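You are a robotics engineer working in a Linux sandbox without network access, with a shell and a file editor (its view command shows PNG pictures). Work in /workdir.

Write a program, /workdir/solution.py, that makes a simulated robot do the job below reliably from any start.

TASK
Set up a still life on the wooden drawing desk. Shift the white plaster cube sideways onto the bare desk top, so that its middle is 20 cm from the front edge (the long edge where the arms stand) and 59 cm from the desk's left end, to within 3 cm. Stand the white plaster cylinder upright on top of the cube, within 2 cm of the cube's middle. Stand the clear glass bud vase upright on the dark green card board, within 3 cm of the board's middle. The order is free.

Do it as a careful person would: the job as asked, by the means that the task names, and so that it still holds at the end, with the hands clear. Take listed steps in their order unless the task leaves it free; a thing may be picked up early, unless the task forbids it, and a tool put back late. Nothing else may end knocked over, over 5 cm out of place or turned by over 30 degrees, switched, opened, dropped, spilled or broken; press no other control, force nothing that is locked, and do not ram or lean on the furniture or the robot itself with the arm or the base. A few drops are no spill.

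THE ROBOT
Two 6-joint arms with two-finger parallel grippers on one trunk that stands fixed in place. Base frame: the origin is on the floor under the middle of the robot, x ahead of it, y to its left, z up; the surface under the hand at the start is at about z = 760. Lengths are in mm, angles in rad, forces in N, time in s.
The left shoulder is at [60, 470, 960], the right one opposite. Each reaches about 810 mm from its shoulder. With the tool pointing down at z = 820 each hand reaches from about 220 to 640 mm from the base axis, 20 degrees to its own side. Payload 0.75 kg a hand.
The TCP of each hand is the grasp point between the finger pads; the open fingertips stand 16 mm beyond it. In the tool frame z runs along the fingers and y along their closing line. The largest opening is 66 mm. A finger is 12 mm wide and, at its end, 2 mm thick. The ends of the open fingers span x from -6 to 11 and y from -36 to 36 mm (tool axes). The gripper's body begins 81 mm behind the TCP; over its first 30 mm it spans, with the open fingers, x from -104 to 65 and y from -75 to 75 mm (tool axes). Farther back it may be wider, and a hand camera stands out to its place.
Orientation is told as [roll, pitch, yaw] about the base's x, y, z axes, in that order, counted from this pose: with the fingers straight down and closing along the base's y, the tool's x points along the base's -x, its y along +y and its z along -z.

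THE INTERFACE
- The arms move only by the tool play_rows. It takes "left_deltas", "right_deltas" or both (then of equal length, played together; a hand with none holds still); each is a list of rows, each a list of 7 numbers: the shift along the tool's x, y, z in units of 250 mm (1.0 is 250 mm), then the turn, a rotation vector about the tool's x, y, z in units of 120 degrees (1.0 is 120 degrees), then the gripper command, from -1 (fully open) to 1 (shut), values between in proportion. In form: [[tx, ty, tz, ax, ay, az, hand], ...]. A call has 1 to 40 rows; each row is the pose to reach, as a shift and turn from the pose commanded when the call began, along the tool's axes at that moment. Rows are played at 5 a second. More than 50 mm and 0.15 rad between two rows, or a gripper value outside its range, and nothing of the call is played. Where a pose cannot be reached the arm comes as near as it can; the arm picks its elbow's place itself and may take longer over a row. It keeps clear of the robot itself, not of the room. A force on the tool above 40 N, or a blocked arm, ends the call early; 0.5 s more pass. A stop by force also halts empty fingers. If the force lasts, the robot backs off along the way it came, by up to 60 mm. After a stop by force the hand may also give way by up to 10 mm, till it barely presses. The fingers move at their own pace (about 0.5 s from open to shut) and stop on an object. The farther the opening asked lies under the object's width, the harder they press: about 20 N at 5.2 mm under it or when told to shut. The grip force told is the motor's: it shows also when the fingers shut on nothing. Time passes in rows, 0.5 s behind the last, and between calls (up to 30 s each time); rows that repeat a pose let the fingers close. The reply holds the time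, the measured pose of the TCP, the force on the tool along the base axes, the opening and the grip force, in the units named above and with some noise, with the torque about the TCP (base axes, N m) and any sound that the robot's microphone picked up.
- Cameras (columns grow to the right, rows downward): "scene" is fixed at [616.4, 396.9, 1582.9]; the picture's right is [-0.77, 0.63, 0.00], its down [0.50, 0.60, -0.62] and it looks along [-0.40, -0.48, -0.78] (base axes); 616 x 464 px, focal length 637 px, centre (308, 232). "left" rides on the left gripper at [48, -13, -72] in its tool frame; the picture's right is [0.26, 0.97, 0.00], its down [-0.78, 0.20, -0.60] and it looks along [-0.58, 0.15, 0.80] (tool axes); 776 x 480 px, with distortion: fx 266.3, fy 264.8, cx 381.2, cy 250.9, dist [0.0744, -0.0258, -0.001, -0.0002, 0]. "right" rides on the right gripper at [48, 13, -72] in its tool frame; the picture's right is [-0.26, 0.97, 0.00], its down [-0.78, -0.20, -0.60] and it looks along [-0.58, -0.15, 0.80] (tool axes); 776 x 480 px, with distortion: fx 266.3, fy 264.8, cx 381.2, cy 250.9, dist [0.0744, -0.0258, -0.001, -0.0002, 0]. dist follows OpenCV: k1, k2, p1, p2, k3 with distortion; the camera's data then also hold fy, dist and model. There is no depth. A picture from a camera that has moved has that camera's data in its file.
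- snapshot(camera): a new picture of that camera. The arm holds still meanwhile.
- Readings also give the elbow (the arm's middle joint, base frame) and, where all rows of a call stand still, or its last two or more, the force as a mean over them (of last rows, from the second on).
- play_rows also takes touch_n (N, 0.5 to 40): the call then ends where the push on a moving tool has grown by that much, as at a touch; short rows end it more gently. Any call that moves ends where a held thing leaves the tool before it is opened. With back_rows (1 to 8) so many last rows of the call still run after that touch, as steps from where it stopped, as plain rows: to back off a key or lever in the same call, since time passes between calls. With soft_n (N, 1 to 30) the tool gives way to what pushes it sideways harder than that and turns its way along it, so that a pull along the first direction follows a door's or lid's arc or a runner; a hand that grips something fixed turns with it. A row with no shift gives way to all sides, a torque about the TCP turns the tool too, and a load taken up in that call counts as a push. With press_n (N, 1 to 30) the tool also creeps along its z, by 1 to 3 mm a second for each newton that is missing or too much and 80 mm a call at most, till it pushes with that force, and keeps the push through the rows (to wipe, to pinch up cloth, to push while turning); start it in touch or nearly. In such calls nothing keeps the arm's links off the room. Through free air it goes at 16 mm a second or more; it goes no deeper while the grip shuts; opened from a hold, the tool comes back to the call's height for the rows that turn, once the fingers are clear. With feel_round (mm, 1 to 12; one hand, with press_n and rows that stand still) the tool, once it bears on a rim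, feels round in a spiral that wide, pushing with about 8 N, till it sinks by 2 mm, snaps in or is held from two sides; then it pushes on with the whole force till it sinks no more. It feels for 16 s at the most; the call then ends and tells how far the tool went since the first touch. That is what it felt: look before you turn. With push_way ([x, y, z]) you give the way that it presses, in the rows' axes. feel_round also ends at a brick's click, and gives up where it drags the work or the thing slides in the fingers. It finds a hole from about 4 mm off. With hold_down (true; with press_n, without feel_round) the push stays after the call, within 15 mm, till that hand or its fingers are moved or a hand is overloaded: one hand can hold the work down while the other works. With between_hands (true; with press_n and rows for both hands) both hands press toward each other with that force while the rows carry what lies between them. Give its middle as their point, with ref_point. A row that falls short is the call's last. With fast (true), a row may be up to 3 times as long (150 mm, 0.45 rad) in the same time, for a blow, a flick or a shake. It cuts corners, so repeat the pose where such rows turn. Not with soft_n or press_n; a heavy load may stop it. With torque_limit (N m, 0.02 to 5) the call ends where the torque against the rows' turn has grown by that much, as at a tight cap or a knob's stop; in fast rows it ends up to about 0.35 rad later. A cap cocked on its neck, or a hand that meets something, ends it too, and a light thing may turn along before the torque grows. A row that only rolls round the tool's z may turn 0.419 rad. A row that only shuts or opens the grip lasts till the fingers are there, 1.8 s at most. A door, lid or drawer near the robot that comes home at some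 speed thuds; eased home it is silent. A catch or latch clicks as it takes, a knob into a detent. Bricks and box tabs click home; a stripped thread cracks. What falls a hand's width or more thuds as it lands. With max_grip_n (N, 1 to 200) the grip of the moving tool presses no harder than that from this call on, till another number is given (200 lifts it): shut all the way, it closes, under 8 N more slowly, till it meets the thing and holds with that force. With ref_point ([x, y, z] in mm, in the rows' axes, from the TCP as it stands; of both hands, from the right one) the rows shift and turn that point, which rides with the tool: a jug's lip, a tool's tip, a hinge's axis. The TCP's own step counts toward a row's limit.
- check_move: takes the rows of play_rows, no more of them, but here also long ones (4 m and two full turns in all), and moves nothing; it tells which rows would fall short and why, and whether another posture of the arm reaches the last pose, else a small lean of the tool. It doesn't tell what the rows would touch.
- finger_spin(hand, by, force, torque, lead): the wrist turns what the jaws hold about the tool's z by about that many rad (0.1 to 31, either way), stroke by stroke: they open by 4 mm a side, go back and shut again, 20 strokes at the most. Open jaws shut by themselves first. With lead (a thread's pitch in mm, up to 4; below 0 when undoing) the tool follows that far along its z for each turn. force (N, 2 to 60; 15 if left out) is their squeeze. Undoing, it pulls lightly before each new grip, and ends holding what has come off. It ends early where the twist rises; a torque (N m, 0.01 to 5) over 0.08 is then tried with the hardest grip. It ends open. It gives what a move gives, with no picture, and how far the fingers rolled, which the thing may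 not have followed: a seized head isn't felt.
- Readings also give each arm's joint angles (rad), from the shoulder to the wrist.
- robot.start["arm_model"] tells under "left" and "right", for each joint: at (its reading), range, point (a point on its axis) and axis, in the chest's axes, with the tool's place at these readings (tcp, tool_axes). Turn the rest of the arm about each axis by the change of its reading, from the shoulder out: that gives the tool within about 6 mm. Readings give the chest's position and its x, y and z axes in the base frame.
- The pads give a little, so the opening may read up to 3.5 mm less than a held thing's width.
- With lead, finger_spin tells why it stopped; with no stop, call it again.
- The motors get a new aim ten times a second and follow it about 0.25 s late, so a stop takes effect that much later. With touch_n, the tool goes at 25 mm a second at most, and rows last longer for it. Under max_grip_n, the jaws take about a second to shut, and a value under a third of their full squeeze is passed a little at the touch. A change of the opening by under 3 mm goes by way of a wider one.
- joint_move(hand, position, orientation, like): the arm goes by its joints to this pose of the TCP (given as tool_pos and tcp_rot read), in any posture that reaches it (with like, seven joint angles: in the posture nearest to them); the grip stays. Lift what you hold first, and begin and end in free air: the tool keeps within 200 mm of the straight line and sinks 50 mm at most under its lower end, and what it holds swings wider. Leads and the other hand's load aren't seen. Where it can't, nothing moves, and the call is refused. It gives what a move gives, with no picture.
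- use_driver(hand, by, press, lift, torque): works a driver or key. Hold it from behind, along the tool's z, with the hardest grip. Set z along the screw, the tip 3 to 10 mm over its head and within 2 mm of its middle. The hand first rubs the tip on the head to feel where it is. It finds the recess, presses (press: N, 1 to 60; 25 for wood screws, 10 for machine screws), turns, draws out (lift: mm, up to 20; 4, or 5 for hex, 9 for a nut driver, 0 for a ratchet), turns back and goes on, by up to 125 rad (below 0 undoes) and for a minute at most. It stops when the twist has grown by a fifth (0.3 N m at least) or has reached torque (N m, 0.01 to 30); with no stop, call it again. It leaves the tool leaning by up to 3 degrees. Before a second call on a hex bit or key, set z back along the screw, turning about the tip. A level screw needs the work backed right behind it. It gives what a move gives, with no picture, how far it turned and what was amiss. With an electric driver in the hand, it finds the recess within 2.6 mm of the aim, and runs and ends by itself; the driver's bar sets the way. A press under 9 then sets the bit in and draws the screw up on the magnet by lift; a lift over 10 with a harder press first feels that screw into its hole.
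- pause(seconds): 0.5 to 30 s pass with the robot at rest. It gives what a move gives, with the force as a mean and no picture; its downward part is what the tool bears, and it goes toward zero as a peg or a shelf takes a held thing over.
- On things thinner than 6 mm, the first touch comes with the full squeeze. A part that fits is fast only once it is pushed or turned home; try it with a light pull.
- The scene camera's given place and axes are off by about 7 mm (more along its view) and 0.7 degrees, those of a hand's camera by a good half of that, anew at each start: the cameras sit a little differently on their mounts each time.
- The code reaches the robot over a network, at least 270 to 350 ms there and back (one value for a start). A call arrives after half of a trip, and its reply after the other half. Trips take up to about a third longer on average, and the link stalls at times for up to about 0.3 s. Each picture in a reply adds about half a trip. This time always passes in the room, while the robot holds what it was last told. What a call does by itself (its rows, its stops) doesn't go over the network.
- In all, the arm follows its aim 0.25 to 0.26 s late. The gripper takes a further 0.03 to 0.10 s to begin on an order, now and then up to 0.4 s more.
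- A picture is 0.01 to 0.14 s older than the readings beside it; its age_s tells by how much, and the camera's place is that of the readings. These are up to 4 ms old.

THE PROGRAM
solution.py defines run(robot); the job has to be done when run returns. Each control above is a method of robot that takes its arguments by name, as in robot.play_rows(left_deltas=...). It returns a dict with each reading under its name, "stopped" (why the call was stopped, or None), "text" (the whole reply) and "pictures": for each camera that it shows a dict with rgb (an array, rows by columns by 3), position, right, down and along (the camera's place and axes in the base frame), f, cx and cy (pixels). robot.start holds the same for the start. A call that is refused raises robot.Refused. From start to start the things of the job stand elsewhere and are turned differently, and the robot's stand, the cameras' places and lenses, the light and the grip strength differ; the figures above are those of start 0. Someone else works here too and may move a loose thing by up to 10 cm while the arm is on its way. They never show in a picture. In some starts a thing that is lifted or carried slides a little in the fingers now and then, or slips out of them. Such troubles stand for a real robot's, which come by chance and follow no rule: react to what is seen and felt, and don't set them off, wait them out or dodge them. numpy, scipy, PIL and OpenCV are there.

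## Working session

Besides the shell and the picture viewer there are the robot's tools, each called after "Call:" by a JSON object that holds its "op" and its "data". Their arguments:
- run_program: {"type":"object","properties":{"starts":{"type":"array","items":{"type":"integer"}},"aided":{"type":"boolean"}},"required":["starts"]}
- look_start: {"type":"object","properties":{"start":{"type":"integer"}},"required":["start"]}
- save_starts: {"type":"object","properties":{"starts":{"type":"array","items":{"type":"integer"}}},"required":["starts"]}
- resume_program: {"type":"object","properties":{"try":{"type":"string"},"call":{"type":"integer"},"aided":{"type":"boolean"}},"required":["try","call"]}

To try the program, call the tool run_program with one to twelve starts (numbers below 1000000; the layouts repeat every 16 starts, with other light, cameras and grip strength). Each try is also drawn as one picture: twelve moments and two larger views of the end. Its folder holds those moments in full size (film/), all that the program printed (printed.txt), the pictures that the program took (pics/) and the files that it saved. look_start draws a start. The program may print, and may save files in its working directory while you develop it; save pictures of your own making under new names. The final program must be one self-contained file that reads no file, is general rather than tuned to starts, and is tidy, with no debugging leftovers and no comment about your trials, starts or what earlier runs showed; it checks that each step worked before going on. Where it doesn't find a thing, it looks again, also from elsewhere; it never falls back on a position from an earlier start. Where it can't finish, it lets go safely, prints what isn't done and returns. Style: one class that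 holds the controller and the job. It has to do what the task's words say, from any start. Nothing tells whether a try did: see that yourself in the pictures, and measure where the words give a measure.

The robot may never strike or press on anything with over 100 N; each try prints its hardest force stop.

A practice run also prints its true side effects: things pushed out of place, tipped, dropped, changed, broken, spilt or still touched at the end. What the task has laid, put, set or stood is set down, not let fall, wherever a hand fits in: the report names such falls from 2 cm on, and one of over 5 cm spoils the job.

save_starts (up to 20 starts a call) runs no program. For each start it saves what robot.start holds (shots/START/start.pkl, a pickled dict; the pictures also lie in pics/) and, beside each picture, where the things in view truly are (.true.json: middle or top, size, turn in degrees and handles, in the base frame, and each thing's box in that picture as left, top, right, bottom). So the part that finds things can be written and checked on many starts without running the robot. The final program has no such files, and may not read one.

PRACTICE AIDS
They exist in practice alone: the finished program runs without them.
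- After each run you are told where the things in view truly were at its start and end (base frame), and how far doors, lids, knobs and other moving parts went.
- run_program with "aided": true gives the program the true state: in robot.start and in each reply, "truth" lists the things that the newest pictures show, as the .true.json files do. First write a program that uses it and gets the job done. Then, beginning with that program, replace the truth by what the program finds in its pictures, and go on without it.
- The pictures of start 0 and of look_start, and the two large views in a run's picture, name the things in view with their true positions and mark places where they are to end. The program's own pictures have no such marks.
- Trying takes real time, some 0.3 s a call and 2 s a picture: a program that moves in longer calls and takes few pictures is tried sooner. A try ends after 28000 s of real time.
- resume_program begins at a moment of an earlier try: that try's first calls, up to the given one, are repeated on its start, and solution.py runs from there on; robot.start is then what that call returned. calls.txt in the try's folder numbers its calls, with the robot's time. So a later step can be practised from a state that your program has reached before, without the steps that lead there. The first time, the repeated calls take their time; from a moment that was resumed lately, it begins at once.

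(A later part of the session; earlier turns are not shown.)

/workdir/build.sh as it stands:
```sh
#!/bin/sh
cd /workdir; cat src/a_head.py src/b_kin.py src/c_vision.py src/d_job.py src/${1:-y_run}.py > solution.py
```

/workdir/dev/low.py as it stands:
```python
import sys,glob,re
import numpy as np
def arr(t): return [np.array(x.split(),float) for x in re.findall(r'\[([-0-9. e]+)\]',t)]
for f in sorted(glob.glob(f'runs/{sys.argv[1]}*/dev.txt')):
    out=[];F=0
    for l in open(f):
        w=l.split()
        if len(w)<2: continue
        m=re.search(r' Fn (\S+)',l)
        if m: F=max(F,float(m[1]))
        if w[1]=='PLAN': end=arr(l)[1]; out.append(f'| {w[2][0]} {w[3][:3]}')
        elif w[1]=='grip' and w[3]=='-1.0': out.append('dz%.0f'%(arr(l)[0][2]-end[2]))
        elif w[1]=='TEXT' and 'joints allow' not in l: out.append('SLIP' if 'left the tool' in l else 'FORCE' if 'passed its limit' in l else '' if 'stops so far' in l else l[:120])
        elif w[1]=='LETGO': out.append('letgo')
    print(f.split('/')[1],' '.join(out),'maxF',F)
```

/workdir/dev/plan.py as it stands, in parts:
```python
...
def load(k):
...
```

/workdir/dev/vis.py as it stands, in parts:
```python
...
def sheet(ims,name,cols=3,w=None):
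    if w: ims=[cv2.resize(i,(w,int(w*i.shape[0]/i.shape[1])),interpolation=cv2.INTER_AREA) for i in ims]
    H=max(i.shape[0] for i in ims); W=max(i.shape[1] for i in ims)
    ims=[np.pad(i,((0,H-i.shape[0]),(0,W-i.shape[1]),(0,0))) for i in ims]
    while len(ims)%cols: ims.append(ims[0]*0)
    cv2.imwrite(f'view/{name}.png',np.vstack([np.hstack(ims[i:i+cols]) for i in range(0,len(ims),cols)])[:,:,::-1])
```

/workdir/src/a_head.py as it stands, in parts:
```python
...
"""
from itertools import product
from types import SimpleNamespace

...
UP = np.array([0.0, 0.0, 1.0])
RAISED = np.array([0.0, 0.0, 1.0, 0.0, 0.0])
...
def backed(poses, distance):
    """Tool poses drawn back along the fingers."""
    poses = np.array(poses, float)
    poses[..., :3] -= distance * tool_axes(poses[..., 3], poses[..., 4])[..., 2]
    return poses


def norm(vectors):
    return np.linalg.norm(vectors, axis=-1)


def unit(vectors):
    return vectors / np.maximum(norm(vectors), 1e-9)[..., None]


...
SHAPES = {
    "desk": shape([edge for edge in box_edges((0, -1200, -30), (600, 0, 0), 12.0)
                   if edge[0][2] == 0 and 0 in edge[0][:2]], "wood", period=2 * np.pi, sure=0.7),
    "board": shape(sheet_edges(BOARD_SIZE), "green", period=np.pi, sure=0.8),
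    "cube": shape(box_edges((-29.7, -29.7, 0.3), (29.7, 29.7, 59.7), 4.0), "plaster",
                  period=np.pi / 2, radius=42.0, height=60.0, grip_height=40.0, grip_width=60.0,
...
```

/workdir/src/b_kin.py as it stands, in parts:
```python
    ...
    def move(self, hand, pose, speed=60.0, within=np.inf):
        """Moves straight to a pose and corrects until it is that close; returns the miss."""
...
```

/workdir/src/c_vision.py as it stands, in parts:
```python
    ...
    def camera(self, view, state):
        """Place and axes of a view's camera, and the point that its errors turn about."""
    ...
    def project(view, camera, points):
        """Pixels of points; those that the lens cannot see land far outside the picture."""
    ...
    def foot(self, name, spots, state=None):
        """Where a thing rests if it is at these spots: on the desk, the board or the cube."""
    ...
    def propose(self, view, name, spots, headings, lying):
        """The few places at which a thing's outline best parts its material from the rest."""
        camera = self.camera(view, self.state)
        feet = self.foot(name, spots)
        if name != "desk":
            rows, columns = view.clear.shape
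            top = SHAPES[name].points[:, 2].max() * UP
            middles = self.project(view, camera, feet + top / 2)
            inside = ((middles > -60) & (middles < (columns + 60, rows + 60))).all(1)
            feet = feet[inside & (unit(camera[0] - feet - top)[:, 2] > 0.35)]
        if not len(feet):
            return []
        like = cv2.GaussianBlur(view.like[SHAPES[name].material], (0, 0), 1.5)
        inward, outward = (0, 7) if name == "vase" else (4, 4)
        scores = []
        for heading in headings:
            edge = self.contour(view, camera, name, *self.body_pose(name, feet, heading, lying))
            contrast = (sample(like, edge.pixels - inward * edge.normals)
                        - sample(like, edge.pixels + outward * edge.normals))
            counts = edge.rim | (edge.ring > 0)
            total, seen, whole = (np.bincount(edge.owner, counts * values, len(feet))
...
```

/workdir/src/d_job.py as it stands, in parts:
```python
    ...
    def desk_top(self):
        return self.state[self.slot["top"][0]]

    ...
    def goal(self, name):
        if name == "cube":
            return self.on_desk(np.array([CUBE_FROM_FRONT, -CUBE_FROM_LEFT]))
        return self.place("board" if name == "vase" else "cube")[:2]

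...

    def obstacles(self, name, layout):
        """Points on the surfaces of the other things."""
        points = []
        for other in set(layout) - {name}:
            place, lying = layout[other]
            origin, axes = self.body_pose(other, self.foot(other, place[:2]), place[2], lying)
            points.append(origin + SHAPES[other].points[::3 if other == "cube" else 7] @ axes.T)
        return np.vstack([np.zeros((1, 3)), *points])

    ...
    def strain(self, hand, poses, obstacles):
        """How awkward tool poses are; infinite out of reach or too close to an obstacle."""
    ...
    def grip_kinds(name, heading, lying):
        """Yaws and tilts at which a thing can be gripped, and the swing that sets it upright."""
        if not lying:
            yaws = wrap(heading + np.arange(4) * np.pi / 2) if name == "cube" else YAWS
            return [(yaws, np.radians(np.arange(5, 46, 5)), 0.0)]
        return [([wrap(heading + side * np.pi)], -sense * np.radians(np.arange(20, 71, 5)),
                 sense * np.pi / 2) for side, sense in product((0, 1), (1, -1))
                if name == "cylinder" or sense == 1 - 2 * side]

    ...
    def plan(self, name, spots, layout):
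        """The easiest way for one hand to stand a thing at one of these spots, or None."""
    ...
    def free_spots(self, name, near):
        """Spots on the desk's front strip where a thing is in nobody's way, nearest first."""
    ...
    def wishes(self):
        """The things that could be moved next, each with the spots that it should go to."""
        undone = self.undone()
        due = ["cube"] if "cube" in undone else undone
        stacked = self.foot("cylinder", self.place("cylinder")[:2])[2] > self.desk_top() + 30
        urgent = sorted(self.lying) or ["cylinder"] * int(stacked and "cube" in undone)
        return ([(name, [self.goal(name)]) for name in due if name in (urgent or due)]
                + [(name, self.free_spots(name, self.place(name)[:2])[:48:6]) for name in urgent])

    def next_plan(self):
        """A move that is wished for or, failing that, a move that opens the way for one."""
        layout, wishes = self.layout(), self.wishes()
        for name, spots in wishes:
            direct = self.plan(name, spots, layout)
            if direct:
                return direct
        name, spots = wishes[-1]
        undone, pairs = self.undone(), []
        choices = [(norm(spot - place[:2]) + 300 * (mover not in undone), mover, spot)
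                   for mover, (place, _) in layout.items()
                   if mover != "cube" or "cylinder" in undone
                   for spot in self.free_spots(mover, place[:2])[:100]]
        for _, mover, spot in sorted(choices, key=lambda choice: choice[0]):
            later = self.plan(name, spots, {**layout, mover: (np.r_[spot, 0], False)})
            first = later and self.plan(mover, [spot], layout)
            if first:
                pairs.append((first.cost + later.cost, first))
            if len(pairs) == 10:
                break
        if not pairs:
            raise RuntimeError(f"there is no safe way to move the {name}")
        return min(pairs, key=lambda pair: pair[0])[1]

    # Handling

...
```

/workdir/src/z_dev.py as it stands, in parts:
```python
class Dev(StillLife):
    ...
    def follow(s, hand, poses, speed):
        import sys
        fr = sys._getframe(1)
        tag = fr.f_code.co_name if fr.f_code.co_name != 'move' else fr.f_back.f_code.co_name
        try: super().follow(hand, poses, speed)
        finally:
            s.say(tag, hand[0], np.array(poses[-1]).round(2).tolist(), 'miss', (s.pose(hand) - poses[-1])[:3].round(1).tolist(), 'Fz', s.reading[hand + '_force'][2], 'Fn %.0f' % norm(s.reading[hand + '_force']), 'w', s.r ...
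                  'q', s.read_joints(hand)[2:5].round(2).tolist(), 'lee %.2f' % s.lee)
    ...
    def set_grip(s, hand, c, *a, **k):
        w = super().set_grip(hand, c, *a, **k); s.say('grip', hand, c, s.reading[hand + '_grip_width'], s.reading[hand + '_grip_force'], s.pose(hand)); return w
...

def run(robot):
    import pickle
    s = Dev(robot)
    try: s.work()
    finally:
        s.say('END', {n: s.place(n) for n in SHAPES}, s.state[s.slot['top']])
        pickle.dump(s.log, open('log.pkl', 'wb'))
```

View /workdir/view/rep.png

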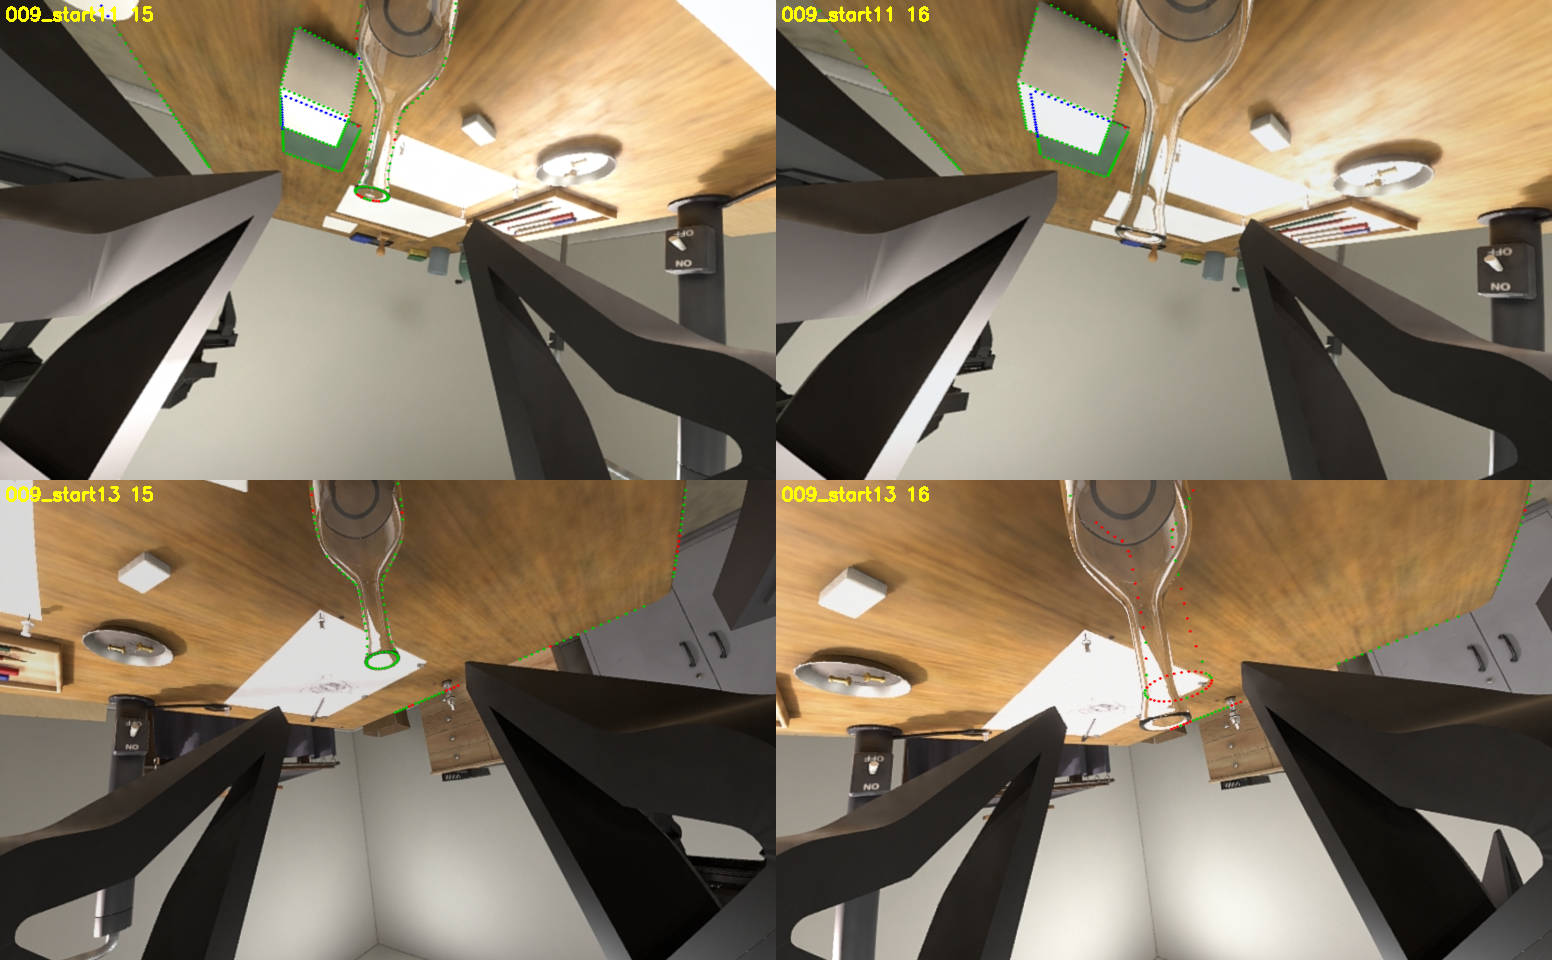

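```bash
cd /workdir && python3 - <<'E'
p='src/c_vision.py'; t=open(p).read()
a=t.index("            top = SHAPES[name].points[:, 2].max() * UP"); b=t.index("        if not len(feet):")
t=t[:a]+'''            middles = feet + (body.radius if lying else body.points[:, 2].max() / 2) * UP
            pixels, sights = self.project(view, camera, middles), camera[0] - middles
            inside = ((pixels > -60) & (pixels < (columns + 60, rows + 60))).all(1)
            large = norm(sights) < 2.6 * view.picture["f"]
            feet = feet[inside & large & (unit(sights)[:, 2] > (0.2 if lying else 0.42))]
'''+t[b:]
t=t.replace('''        camera = self.camera(view, self.state)
        feet = self.foot(name, spots)''','''        body, camera = SHAPES[name], self.camera(view, self.state)
        feet = self.foot(name, spots)''').replace('cv2.GaussianBlur(view.like[SHAPES[name].material]','cv2.GaussianBlur(view.like[body.material]')
open(p,'w').write(t)
p='src/d_job.py'; t=open(p).read()
a=t.index('    def next_plan'); b=t.index('    # Handling')
t=t[:a]+'''    def openings(self, name, spots):
        """Moves to a free spot after which a thing can go to these spots, with both costs."""
        layout, undone = self.layout(), self.undone()
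        moves = [(norm(spot - place[:2]) + 300 * (mover not in undone), mover, spot)
                 for mover, (place, _) in layout.items() if mover != "cube" or not self.stacked()
                 for spot in self.free_spots(mover, place[:2])[:100]]
        for _, mover, spot in sorted(moves, key=itemgetter(0)):
            later = self.plan(name, spots, {**layout, mover: (np.r_[spot, 0], False)})
            first = later and self.plan(mover, [spot], layout)
            if first:
                yield first.cost + later.cost + (0.3 if mover in undone else 4.0), first

    def next_plan(self):
        """An easy move that is wished for, else the cheapest way with or without a first move."""
        wishes, options = self.wishes(), []
        for name, spots in wishes:
            direct = self.plan(name, spots, self.layout())
            if direct and direct.cost < EASY_COST:
                return direct
            if direct:
                options.append((direct.cost, direct))
        name, spots = wishes[-1]
        options += islice(self.openings(name, spots), 24)
        if not options:
            raise RuntimeError(f"there is no safe way to move the {name}")
        return min(options, key=itemgetter(0))[1]

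'''+t[b:]
t=t.replace('''        stacked = self.foot("cylinder", self.place("cylinder")[:2])[2] > self.desk_top() + 30
        urgent = sorted(self.lying) or ["cylinder"] * int(stacked and "cube" in undone)''','''        urgent = sorted(self.lying) or (["cylinder"] if "cube" in undone and self.stacked() else [])''')
t=t.replace('''    def obstacles(''','''    def stacked(self):
        return self.foot("cylinder", self.place("cylinder")[:2])[2] > self.desk_top() + 30

    def obstacles(''')
t=t.replace('np.arange(5, 46, 5)','np.arange(5, 41, 5)')
open(p,'w').write(t)
p='src/a_head.py'; t=open(p).read()
t=t.replace('from itertools import product\n','from itertools import islice, product\nfrom operator import itemgetter\n').replace('YAWS = ','EASY_COST = 3.0\nYAWS = ',1)
open(p,'w').write(t)
E
cat > dev/pl.sh <<'E'
python3 dev/plan.py | grep -v '{' | tr -d '[]' | awk '{printf "%s %s t%s ->%s,%s", substr($1,1,1),$2,$7,$8,$9; for(i=NF-3;i<=NF;i+=1) if(i!=NF-2) printf " %s",$i; printf "; "} END{print ""}' | sed 's/r cube[^;]*;/\n/g'
E
sh dev/pl.sh
```

```text
 l cylinder t0.7 ->470.,-20. 2.04 0.23 0.2s; l vase t0.35 ->365.,20. 0.56 0.49 9.3s; r vase t0.44 ->480.,-160. 1.07 0.32 0.1s; 
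 l cylinder t0.61 ->470.,-20. 1.43 0.23 0.3s; l vase t0.35 ->365.,70. 0.70 0.51 6.6s; r vase t0.52 ->480.,-160. 1.61 0.27 0.1s; 
 l cylinder t0.44 ->420.,30. 0.89 0.32 0.3s; l vase t0.44 ->315.,-5. 1.61 0.31 7.9s; r vase t0.35 ->430.,-110. 0.60 0.49 0.1s; 
 l cylinder t0.44 ->420.,30. 0.79 0.33 0.2s; l vase t0.61 ->315.,-80. 2.44 0.18 7.5s; r vase t0.35 ->430.,-110. 0.40 0.59 0.1s; 
 l cylinder t0.44 ->420.,30. 0.80 0.39 0.2s; l vase t0.35 ->315.,-5. 1.45 0.30 8.4s; r vase t0.35 ->430.,-110. 0.60 0.49 0.1s; 
 r cylinder t0.61 ->470.,-20. 1.31 0.33 0.3s; l vase t0.35 ->365.,20. 0.61 0.49 8.1s; r vase t0.44 ->480.,-160. 1.10 0.32 0.1s; 
 l cylinder t0.44 ->420.,30. 1.06 0.32 0.2s; l vase t0.35 ->315.,-5. 1.01 0.39 8.3s; r vase t0.35 ->430.,-110. 0.60 0.49 0.1s; 
 r vase t0.61 ->430.,-160. 2.48 0.26 0.1s; l cylinder t0.52 ->420.,-20. 1.70 0.31 0.3s; 
 r vase t0.7 ->430.,-160. 2.46 0.21 0.1s; l cylinder t0.52 ->420.,-20. 0.90 0.31 0.3s; 
 l vase t0.35 ->365.,95. 0.47 0.33 8.0s; r vase t0.61 ->480.,-160. 1.77 0.23 0.1s; l cylinder t0.61 ->470.,-20. 1.35 0.23 0.1s; 
 l cylinder t0.52 ->470.,30. 1.05 0.31 0.3s; l vase t0.44 ->365.,-5. 1.04 0.33 7.6s; r vase t0.35 ->480.,-110. 0.63 0.44 0.1s; 
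 l cylinder t0.52 ->420.,30. 1.03 0.32 0.3s; l vase t0.44 ->315.,-5. 1.44 0.38 9.4s; r vase t0.35 ->430.,-110. 0.60 0.49 0.1s; 
 l cylinder t0.35 ->420.,-20. 2.69 0.07 0.3s; l vase t0.44 ->315.,20. 0.58 0.42 7.3s; r vase t0.44 ->430.,-160. 1.08 0.37 0.1s; 
 r cylinder t0.44 ->420.,-20. 1.06 0.40 0.4s; l vase t0.35 ->315.,20. 0.56 0.54 7.6s; r vase t0.44 ->430.,-160. 1.13 0.37 0.1s; 
 l cylinder t0.61 ->470.,-20. 1.48 0.24 0.3s; l vase t0.35 ->365.,20. 0.72 0.49 8.0s; r vase t0.44 ->480.,-160. 1.09 0.32 0.1s; 
 l cylinder t0.44 ->420.,80. 0.84 0.42 0.3s; l vase t0.35 ->340.,195. 0.39 0.58 6.2s; l vase t0.7 ->430.,-60. 2.94 0.14 0.1s; 
```

```bash
cd /workdir && python3 - <<'E'
p='src/d_job.py'; t=open(p).read()
a=t.index('        return ([(name, [self.goal(name)]) for name in due'); b=t.index('    def openings')
t=t[:a]+'''        for name in urgent or due:
            aside = self.free_spots(name, self.place(name)[:2])[:48:8]
            yield name, [self.goal(name)] if name in due else aside

'''+t[b:]
a=t.index('    def next_plan'); b=t.index('    # Handling')
t=t[:a]+'''    def next_plan(self):
        """A move that is wished for or, where that is awkward, one that opens the way for it."""
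        options = []
        for name, spots in self.wishes():
            direct = self.plan(name, spots, self.layout())
            if direct:
                options.append((direct.cost, direct))
            if not direct or direct.cost > EASY_COST:
                options += islice(self.openings(name, spots), 24)
            if any(cost < FAIR_COST for cost, _ in options):
                break
        if not options:
            raise RuntimeError("there is no safe way to go on")
        return min(options, key=itemgetter(0))[1]

'''+t[b:]
t=t.replace('place[:2])[:100]]','place[:2])[:120:2]]')
open(p,'w').write(t)
p='src/a_head.py'; t=open(p).read()
t=t.replace('EASY_COST = 3.0','EASY_COST, FAIR_COST = 2.8, 3.3')
open(p,'w').write(t)
E
sh dev/pl.sh; ./build.sh z_dev
```

```text
 l vase t0.35 ->365.,20. 0.56 0.43 8.9s; r vase t0.44 ->480.,-160. 0.94 0.42 0.1s; l cylinder t0.61 ->470.,-20. 1.63 0.23 0.2s; 
 l cylinder t0.61 ->470.,-20. 1.43 0.23 11.5s; l vase t0.44 ->340.,-30. 1.20 0.40 5.4s; r vase t0.35 ->480.,-160. 0.84 0.57 0.1s; 
 l cylinder t0.44 ->420.,30. 0.89 0.32 6.4s; l vase t0.44 ->315.,70. 1.24 0.32 4.3s; r vase t0.52 ->430.,-110. 1.29 0.22 0.1s; 
 l cylinder t0.44 ->420.,30. 0.79 0.33 16.2s; l vase t0.61 ->315.,-80. 2.44 0.18 6.1s; r vase t0.35 ->430.,-110. 0.40 0.59 0.1s; 
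 l cylinder t0.44 ->420.,30. 0.80 0.39 13.3s; l vase t0.44 ->315.,-30. 1.62 0.31 6.2s; r vase t0.35 ->430.,-110. 0.49 0.58 0.1s; 
 r cylinder t0.61 ->470.,-20. 1.31 0.33 7.9s; l vase t0.44 ->340.,-30. 0.98 0.40 5.9s; r vase t0.35 ->480.,-160. 0.84 0.57 0.1s; 
 l vase t0.35 ->315.,70. 1.61 0.54 9.0s; r vase t0.44 ->430.,-110. 1.00 0.31 0.1s; l cylinder t0.44 ->420.,30. 0.90 0.32 0.2s; 
 r vase t0.61 ->430.,-160. 2.48 0.26 0.1s; l cylinder t0.52 ->420.,-20. 1.70 0.31 0.2s; 
 r vase t0.7 ->430.,-160. 2.46 0.21 0.1s; l cylinder t0.52 ->420.,-20. 0.90 0.31 0.2s; 
 l vase t0.35 ->365.,70. 0.49 0.33 6.9s; r vase t0.52 ->480.,-160. 1.38 0.26 0.1s; l cylinder t0.61 ->470.,-20. 1.35 0.23 0.1s; 
 l cylinder t0.52 ->470.,30. 1.05 0.31 10.8s; l vase t0.35 ->340.,20. 0.99 0.53 4.1s; r vase t0.35 ->480.,-110. 0.85 0.39 0.1s; 
 l cylinder t0.52 ->420.,30. 1.03 0.32 11.0s; l vase t0.44 ->315.,-5. 1.44 0.38 5.4s; r vase t0.35 ->430.,-110. 0.60 0.49 0.1s; 
 l vase t0.35 ->340.,95. 0.35 0.49 6.7s; r vase t0.61 ->430.,-160. 1.66 0.24 0.1s; l cylinder t0.52 ->420.,-20. 1.11 0.31 0.1s; 
 r cylinder t0.44 ->420.,-20. 1.06 0.40 9.7s; l vase t0.35 ->290.,20. 0.65 0.49 7.9s; r vase t0.35 ->430.,-160. 1.05 0.40 0.1s; 
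 l cylinder t0.61 ->470.,-20. 1.48 0.24 8.8s; l vase t0.35 ->340.,20. 0.85 0.56 5.0s; r vase t0.44 ->480.,-160. 1.12 0.42 0.1s; 
 l vase t0.61 ->430.,-60. 3.04 0.20 6.2s; l cylinder t0.35 ->420.,80. 0.79 0.44 0.1s; 
```

Call:
{"op": "run_program", "data": {"starts": [11,13]}}

```text
start 11: the program ran to its end; ended at 292 s after 126 calls; force stops 0; side effects: none; picture: runs/010_start11/film.png
truly, at the start (base frame, mm): plaster cube middle [430.0, -110.0, 792.0], turned -90.0 degrees; desk front strip top [355.0, -65.0, 760.0], turned -90.0 degrees; plaster cylinder middle [312.0, 140.0, 810.0], turned -86.0 degrees; bud vase middle [474.0, 121.0, 835.0], turned -29.0 degrees; mount board middle [430.0, -110.0, 761.0], turned -90.0 degrees; push pin middle [538.0, -161.0, 773.0], turned -90.0 degrees; push pin middle [538.0, -29.0, 773.0], turned -90.0 degrees; pencil study sheet middle [635.0, -95.0, 760.0], its own corners [[530.0, -21.0, 760.0], [530.0, -169.0, 760.0], [740.0, -169.0, 760.0], [740.0, -21.0, 760.0]], 100% lying open; eraser middle [600.0, 45.0, 766.0], turned -20.0 degrees; push pin middle [555.0, 203.0, 773.0], turned -90.0 degrees
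truly, at the end (base frame, mm): plaster cube middle [423.0, 32.0, 790.0], turned -91.0 degrees; desk front strip top [355.0, -65.0, 760.0], turned -90.0 degrees; plaster cylinder middle [424.0, 32.0, 870.0], turned -84.0 degrees; bud vase middle [429.0, -112.0, 837.0], turned 40.0 degrees; mount board middle [430.0, -110.0, 761.0], turned -90.0 degrees; block magnet middle [563.0, 436.0, 763.0], turned -66.0 degrees; push pin middle [555.0, 203.0, 773.0], turned -90.0 degrees; wing nut middle [580.0, 567.0, 816.0], turned -90.0 degrees; washer middle [580.0, 567.0, 804.0], turned -90.0 degrees; washer middle [580.0, 567.0, 802.0], turned -90.0 degrees; push pin middle [538.0, -161.0, 773.0], turned -90.0 degrees; hex lock nut middle [580.0, 567.0, 797.0], turned -90.0 degrees; mount board middle [550.0, -585.0, 761.0], turned -87.0 degrees
truly, parts that move: pen drawer slides from 0 (shut) to 300 (open) mm: 0 at the start, 0 to 0 on the way, 0 at the end; tool drawer slides from 0 (shut) to 300 (open) mm: 0 at the start, 0 to 0 on the way, 0 at the end
The still life is set up.

start 13: the program ran to its end; ended at 305 s after 129 calls; force stops 0; side effects: none; picture: runs/010_start13/film.png
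truly, at the start (base frame, mm): plaster cube middle [430.0, -160.0, 792.0], turned -90.0 degrees; desk front strip top [355.0, -115.0, 760.0], turned -90.0 degrees; plaster cylinder middle [323.0, 17.0, 810.0], turned 60.0 degrees; bud vase middle [422.0, 97.0, 835.0], turned -99.0 degrees; mount board middle [430.0, -160.0, 761.0], turned -90.0 degrees; push pin middle [555.0, 154.0, 773.0], turned -90.0 degrees; push pin middle [538.0, -79.0, 773.0], turned -90.0 degrees; eraser middle [600.0, -5.0, 766.0], turned -20.0 degrees; push pin middle [538.0, -211.0, 773.0], turned -90.0 degrees; pencil study sheet middle [635.0, -145.0, 760.0], its own corners [[530.0, -71.0, 760.0], [530.0, -219.0, 760.0], [740.0, -219.0, 760.0], [740.0, -71.0, 760.0]], 100% lying open
truly, at the end (base frame, mm): plaster cube middle [421.0, -15.0, 790.0], turned -65.0 degrees; desk front strip top [355.0, -115.0, 760.0], turned -90.0 degrees; plaster cylinder middle [422.0, -14.0, 870.0], turned 83.0 degrees; bud vase middle [427.0, -161.0, 837.0], turned -102.0 degrees; mount board middle [430.0, -160.0, 761.0], turned -90.0 degrees; block magnet middle [563.0, 386.0, 763.0], turned -66.0 degrees; wing nut middle [580.0, 517.0, 816.0], turned -90.0 degrees; push pin middle [538.0, -211.0, 773.0], turned -90.0 degrees; washer middle [580.0, 517.0, 804.0], turned -90.0 degrees; washer middle [580.0, 517.0, 802.0], turned -90.0 degrees; hex lock nut middle [580.0, 517.0, 797.0], turned -90.0 degrees; push pin middle [555.0, 154.0, 773.0], turned -90.0 degrees
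truly, parts that move: tool drawer slides from 0 (shut) to 300 (open) mm: 0 at the start, 0 to 0 on the way, 0 at the end; pen drawer slides from 0 (shut) to 300 (open) mm: 0 at the start, 0 to 0 on the way, 0 at the end
The still life is set up.
```

```bash
cd /workdir && python3 dev/low.py 010 && python3 - <<'E'
t=open('src/z_dev.py').read()
t=t.replace('def run(robot):','''class Lay(Dev):
    todo = {'cylinder': 3, 'vase': 0}
    def carry(s, plan):
        if not hasattr(s, 'rng'): s.rng = np.random.default_rng(int(s.robot.start['left_tool_pos'][0] * 10))
        if plan.name in s.lying or not s.todo.get(plan.name) or plan.hand != 'left': return super().carry(plan)
        s.todo[plan.name] -= 1; b = SHAPES[plan.name]; r = s.rng
        top = plan.start + 40 * RAISED; top[2] = max(top[2], 760 + b.grip_height + 110); s.follow('left', [top], 80.)
        ob = s.obstacles(plan.name, s.layout())
        for _ in range(500):
            tilt = r.choice([-0.55, plan.start[4] + .85]); a = abs(tilt - plan.start[4])
            p = np.array([r.uniform(340, 450), r.uniform(130, 330), 762 + b.grip_height * np.cos(a) + b.radius * np.sin(a), r.uniform(-2.2, 1.2), tilt])
            if s.strain('left', np.array([p, backed(p, 60)]), ob).max() < 1 and norm(ob[:, :2] - p[:2]).min() > b.height: break
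        s.follow('left', [np.r_[p[:2], top[2], p[3], 0.1], p + 25 * RAISED, p], 90.)
        s.set_grip('left', -1.); raise RuntimeError('harness laid it down')
    def park(s):
        for n, c in s.todo.items():
            if c and n not in s.undone() and n == 'cylinder': s.set_by_hand.discard(n); s.todo[n] = c
        super().park()


def run(robot):''').replace('s = Dev(robot)','s = Lay(robot)')
open('src/z_lay.py','w').write(t)
E
./build.sh z_lay
```

```text
010_start11 | r cub dz13 | l cyl dz1 | l vas dz-0 | r vas dz-11 maxF 28.0
010_start13 | r cub dz-1 | r cyl dz-6 | l vas dz-1 | r vas dz-13 maxF 27.0
```

Call:
{"op": "run_program", "data": {"starts": [7,15]}}

```text
start 7: the program ran to its end; ended at 1069 s after 541 calls; force stops 0; side effects: plaster cylinder tipped; picture: runs/011_start7/film.png
truly, at the start (base frame, mm): plaster cube middle [430.0, -160.0, 792.0], turned -90.0 degrees; desk front strip top [355.0, -115.0, 760.0], turned -90.0 degrees; plaster cylinder middle [268.0, 172.0, 810.0], turned -67.0 degrees; bud vase middle [382.0, 75.0, 835.0], turned 175.0 degrees; mount board middle [430.0, -160.0, 761.0], turned -90.0 degrees; push pin middle [555.0, 153.0, 773.0], turned -90.0 degrees; push pin middle [538.0, -79.0, 773.0], turned -90.0 degrees; eraser middle [600.0, -5.0, 766.0], turned -20.0 degrees; push pin middle [538.0, -211.0, 773.0], turned -90.0 degrees; block magnet middle [563.0, 386.0, 763.0], turned -66.0 degrees
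truly, at the end (base frame, mm): plaster cube middle [422.0, -15.0, 790.0], turned -91.0 degrees; desk front strip top [355.0, -115.0, 760.0], turned -90.0 degrees; plaster cylinder middle [424.0, -12.0, 870.0], turned -120.0 degrees; bud vase middle [431.0, -161.0, 837.0], turned 174.0 degrees; mount board middle [430.0, -160.0, 761.0], turned -90.0 degrees; block magnet middle [563.0, 386.0, 763.0], turned -66.0 degrees; wing nut middle [580.0, 517.0, 816.0], turned -90.0 degrees; push pin middle [538.0, -211.0, 773.0], turned -90.0 degrees; washer middle [580.0, 517.0, 804.0], turned -90.0 degrees; washer middle [580.0, 517.0, 802.0], turned -90.0 degrees; hex lock nut middle [580.0, 517.0, 797.0], turned -90.0 degrees; push pin middle [555.0, 153.0, 773.0], turned -90.0 degrees
Trouble: the cylinder is not seen where it was.
Trouble: harness laid it down.
Not done, or not seen in place: cylinder

start 15: the program ran to its end; ended at 522 s after 220 calls; force stops 0; side effects: none; picture: runs/011_start15/film.png
truly, at the start (base frame, mm): plaster cube middle [430.0, -60.0, 792.0], turned -90.0 degrees; desk front strip top [355.0, -15.0, 760.0], turned -90.0 degrees; plaster cylinder middle [311.0, 182.0, 810.0], turned -28.0 degrees; bud vase middle [458.0, 196.0, 835.0], turned 164.0 degrees; mount board middle [430.0, -60.0, 761.0], turned -90.0 degrees; push pin middle [538.0, -111.0, 773.0], turned -90.0 degrees; push pin middle [538.0, 21.0, 773.0], turned -90.0 degrees; pencil study sheet middle [635.0, -45.0, 760.0], its own corners [[530.0, 29.0, 760.0], [530.0, -119.0, 760.0], [740.0, -119.0, 760.0], [740.0, 29.0, 760.0]], 100% lying open; tool drawer middle [425.0, -320.0, 665.0], slid to 0.0 (shut 0.0, open 300.0); eraser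 middle [600.0, 95.0, 766.0], turned -20.0 degrees; spare sheet middle [660.0, -285.0, 760.0], its own corners [[509.0, -184.0, 760.0], [514.0, -394.0, 760.0], [811.0, -386.0, 760.0], [806.0, -176.0, 760.0]], 100% lying open
truly, at the end (base frame, mm): plaster cube middle [423.0, 81.0, 790.0], turned -90.0 degrees; desk front strip top [355.0, -15.0, 760.0], turned -90.0 degrees; plaster cylinder middle [425.0, 82.0, 870.0], turned -58.0 degrees; bud vase middle [430.0, -58.0, 837.0], turned 174.0 degrees; mount board middle [430.0, -60.0, 761.0], turned -90.0 degrees; block magnet middle [563.0, 486.0, 763.0], turned -66.0 degrees; mount board middle [550.0, -535.0, 761.0], turned -87.0 degrees; push pin middle [538.0, -111.0, 773.0], turned -90.0 degrees; wing nut middle [580.0, 617.0, 816.0], turned -90.0 degrees; washer middle [580.0, 617.0, 804.0], turned -90.0 degrees; washer middle [580.0, 617.0, 802.0], turned -90.0 degrees; hex lock nut middle [580.0, 617.0, 797.0], turned -90.0 degrees; ruler middle [660.0, -425.0, 761.0], turned -2.0 degrees
truly, parts that move: tool drawer slides from 0 (shut) to 300 (open) mm: 0 at the start, 0 to 0 on the way, 0 at the end; pen drawer slides from 0 (shut) to 300 (open) mm: 0 at the start, 0 to 0 on the way, 0 at the end
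Trouble: harness laid it down.
Trouble: harness laid it down.
Trouble: harness laid it down.
The still life is set up.
```

```bash
cd /workdir && python3 dev/low.py 011; grep -h 'PLAN.*cyl\|cylinder DISC.* ok' runs/011_start15/dev.txt | cut -c1-150; echo; grep -A22 -m1 'PLAN.*cyl' runs/011_start7/dev.txt | grep -v 'vase\|board\|desk\|cube' | cut -c1-150;  grep -h 'PLAN.*cyl' runs/011_start7/dev.txt | head -5 | cut -c1-150
```

```text
011_start15 | r cub dz-10 | l vas dz2 | l cyl dz-63 letgo dz-63 | l cyl dz-6 | l cyl dz-59 letgo dz-59 | l cyl dz-4 | l cyl dz-56 letgo dz-56 | l cyl dz1 maxF 30.0
011_start7 | r cub dz-10 | r vas dz-13 | l cyl | l cyl dz-70 letgo dz-70 | l cyl dz-3 | r cyl dz-6 | r cyl dz-10 | r cyl dz-7 | r cyl dz1 | r cyl dz0 | r cyl dz-6 | r cyl dz-0 | r cyl dz-7 | r cyl dz-6 | r cyl dz-8 | r cyl dz-7 | r cyl dz-0 maxF 27.0
30     6 cylinder DISC  ok s0.98 v1.00 [312.1  180.44   0.  ] [312.1  180.44   0.  ]
117     14 cylinder DISC  ok s0.85 v0.41 [311.44 184.37   0.  ] [312.86 181.5    0.  ]
183 PLAN left cylinder [311.65 180.47 827.31  -1.6    0.35] [423.62  78.9  887.31  -1.6    0.35] mid [337.63 159.68 872.74  -1.6    0.35] cost 0.82
218     22 cylinder DISC lying ok s1.00 v1.00 [339.62 207.65   2.02] [339.62 207.65   2.02]
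218 PLAN left cylinder [331.8  223.87 786.17  -1.12   0.52] [423.11  78.7  887.17   1.2   -1.05] mid [377.46 271.28 864.17   0.04  -0.35] cost 2.63
296 PLAN left cylinder [424.34  76.85 886.55  -0.6    0.35] [422.48  78.71 886.55  -0.6    0.35] mid [423.41  77.78 923.55  -0.6    0.35] cost 0.34
337     35 cylinder DISC lying ok s0.89 v0.70 [377.12 314.11   1.31] [377.12 314.11   1.31]
337 PLAN left cylinder [372.53 296.7  785.34   1.31   0.61] [421.81  78.69 886.34   1.31  -0.96] mid [397.17 277.69 863.34   1.31  -0.17] cost 1.22
410 PLAN left cylinder [423.28  83.02 886.28  -0.8    0.35] [422.1   79.05 886.28  -0.8    0.35] mid [422.69  81.04 923.28  -0.8    0.35] cost 0.34
448     48 cylinder DISC lying ok s1.00 v1.00 [409.78 260.5    2.66] [409.78 260.5    2.66]
448 PLAN left cylinder [425.77 252.23 785.2   -0.48  -0.44] [422.06  78.87 886.2    0.2    1.13] mid [423.92 255.55 863.2   -0.14   0.35] cost 1.92

169 PLAN left cylinder [266.16 172.03 826.85  -1.8    0.52] [421.42 -14.31 886.85  -1.2    0.52] mid [403.79 108.86 864.54  -1.5    0.52] cost 1.70
174 travel r [300.0, -370.0, 1030.0, 1.1, 0.1] miss [-1.0, -1.3, 0.6] Fz 1.7 Fn 12 w 65.8 q [1.85, 0.1, 1.41] lee 0.46
178 travel l [280.93, 235.33, 939.44, -1.8, 0.52] miss [0.9, 1.2, -5.6] Fz 7.9 Fn 8 w 65.9 q [2.03, -0.54, 0.96] lee 0.43
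178 LOOK 20 left [281.59 236.59 933.51  -1.8    0.51]
178     20 cylinder conf  ok s0.93 v0.95 [266.35 169.89   0.  ] [266.25 170.96   0.  ]
181 take l [273.21, 200.04, 877.94, -1.8, 0.52] miss [0.3, -0.9, -0.9] Fz 6.0 Fn 6 w 65.9 q [2.07, -0.69, 0.72] lee 0.43
181 LOOK 21 left [273.48 198.9  876.76  -1.81   0.53]
181     21 cylinder conf  NO s0.24 v0.80 [235.09 170.     0.  ] 
181     21 cylinder DISC  NO s0.28 v0.78 [227.37 157.24   0.  ] 
181 LOOK 22 left [273.59 198.92 876.65  -1.81   0.53]
181 LOOK 23 right [ 298.28 -372.25 1029.66    1.1     0.11]
181 LOOK 24 scene 
169 PLAN left cylinder [266.16 172.03 826.85  -1.8    0.52] [421.42 -14.31 886.85  -1.2    0.52] mid [403.79 108.86 864.54  -1.5    0.52] cost 1.70
197 PLAN left cylinder [295.36 251.55 826.23  -1.8    0.52] [420.19 -14.74 886.23  -1.2    0.52] mid [357.78 178.41 863.23  -1.5    0.52] cost 1.46
238 PLAN left cylinder [344.34 236.51 785.15   0.25   0.61] [419.81 -14.84 886.15   1.6   -0.96] mid [382.08 200.84 863.15   0.93  -0.17] cost 1.57
312 PLAN right cylinder [419.91 -17.1  886.52   0.6    0.44] [419.8  -14.73 886.52   0.6    0.44] mid [419.85 -15.91 923.52   0.6    0.44] cost 0.39
373 PLAN right cylinder [419.44 -14.68 886.77   0.6    0.44] [420.14 -14.95 886.77   0.6    0.44] mid [419.79 -14.81 923.77   0.6    0.44] cost 0.39
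```

View /workdir/runs/011_start7/film.png

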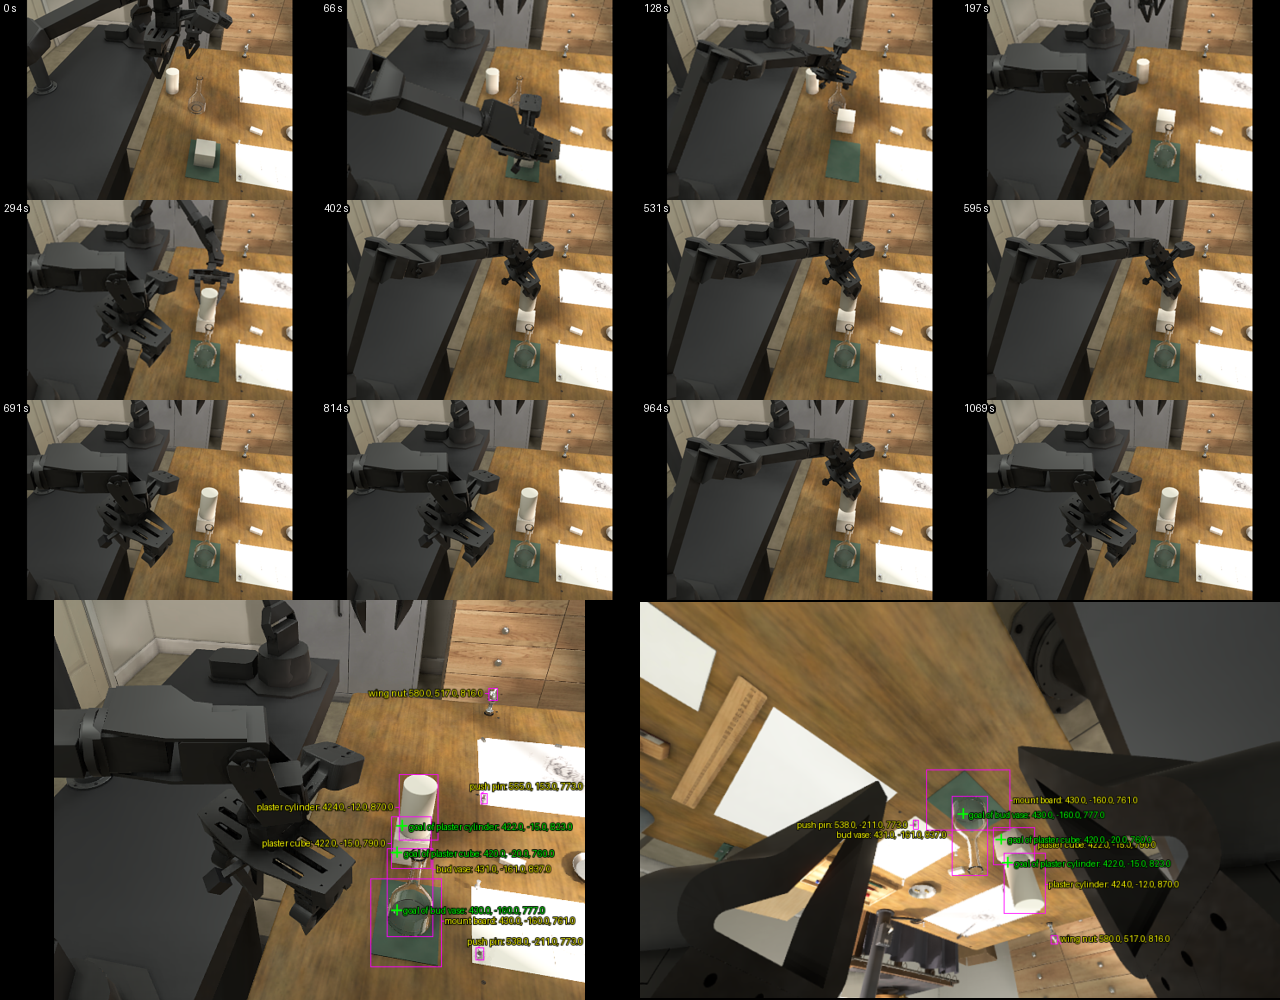

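```bash
cd /workdir && for r in 011_start7 011_start15; do grep -B2 'LETGO' runs/$r/dev.txt | grep 'grip' | cut -c1-100; grep -A14 'DISC lying ok' runs/$r/dev.txt | grep 'PLAN\|LOOK' | cut -c1-80; done; python3 - <<'E'
import json,glob
for f in glob.glob('/workdir/shots/0/pics/*scene.true.json'):
    J=json.load(open(f)); J=J if isinstance(J,list) else J['things']
    print([t for t in J if 'cyl' in t['name']])
E
```

```text
233 grip left -1.0 65.9 0.1 [368.68 242.23 816.33   0.26  -0.56]
238 PLAN left cylinder [344.34 236.51 785.15   0.25   0.61] [419.81 -14.84 886.1
250 LOOK 32 left [270.34 218.86 893.81   0.26   0.62]
254 LOOK 33 left [313.95 226.47 834.2    0.25   0.61]
213 grip left -1.0 65.9 0.0 [345.55 213.64 824.52  -1.13  -0.55]
332 grip left -1.0 66.1 0.1 [380.58 304.24 827.75  -1.84   1.2 ]
443 grip left -1.0 66.1 0.1 [423.83 261.73 830.3   -0.46  -0.55]
218 PLAN left cylinder [331.8  223.87 786.17  -1.12   0.52] [423.11  78.7  887.1
230 LOOK 25 left [303.   282.32 899.97  -1.12   0.35]
234 LOOK 26 left [318.1  249.58 838.81  -1.13   0.53]
337 PLAN left cylinder [372.53 296.7  785.34   1.31   0.61] [421.81  78.69 886.3
353 LOOK 38 left [354.2  224.27 890.82   1.32   0.61]
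356 LOOK 39 left [362.75 262.44 835.1    1.3    0.61]
448 PLAN left cylinder [425.77 252.23 785.2   -0.48  -0.44] [422.06  78.87 886.2
457 LOOK 51 left [426.17 251.83 914.53  -0.48  -0.44]
461 LOOK 52 left [448.58 239.85 840.31  -0.47  -0.44]
[{'name': 'plaster cylinder', 'centre': [350.0, 184.0, 810.0], 'size': [54.0, 54.0, 100.0], 'yaw': -174.0, 'tilt': 0, 'foot_top_z': [760.0, 860.0], 'box': [344, 363, 391, 433]}]
```

```bash
cd /workdir && python3 - <<'E'
import sys; sys.path.insert(0,'dev')
import pickle,cv2,numpy as np
from vis import sheet
L=pickle.load(open('runs/011_start15/log.pkl','rb'))
ims=[]
for n in (26,39,52,20):
    c,r=L[n]; im=r['pictures'][c]['rgb'][0:330,190:580].copy(); im=cv2.resize(im,None,fx=1.6,fy=1.6,interpolation=cv2.INTER_CUBIC); cv2.putText(im,str(n),(5,20),0,.7,(255,0,0),2); ims.append(im)
sheet(ims,'rep',2,None)
E
```

```text
(no output)
```

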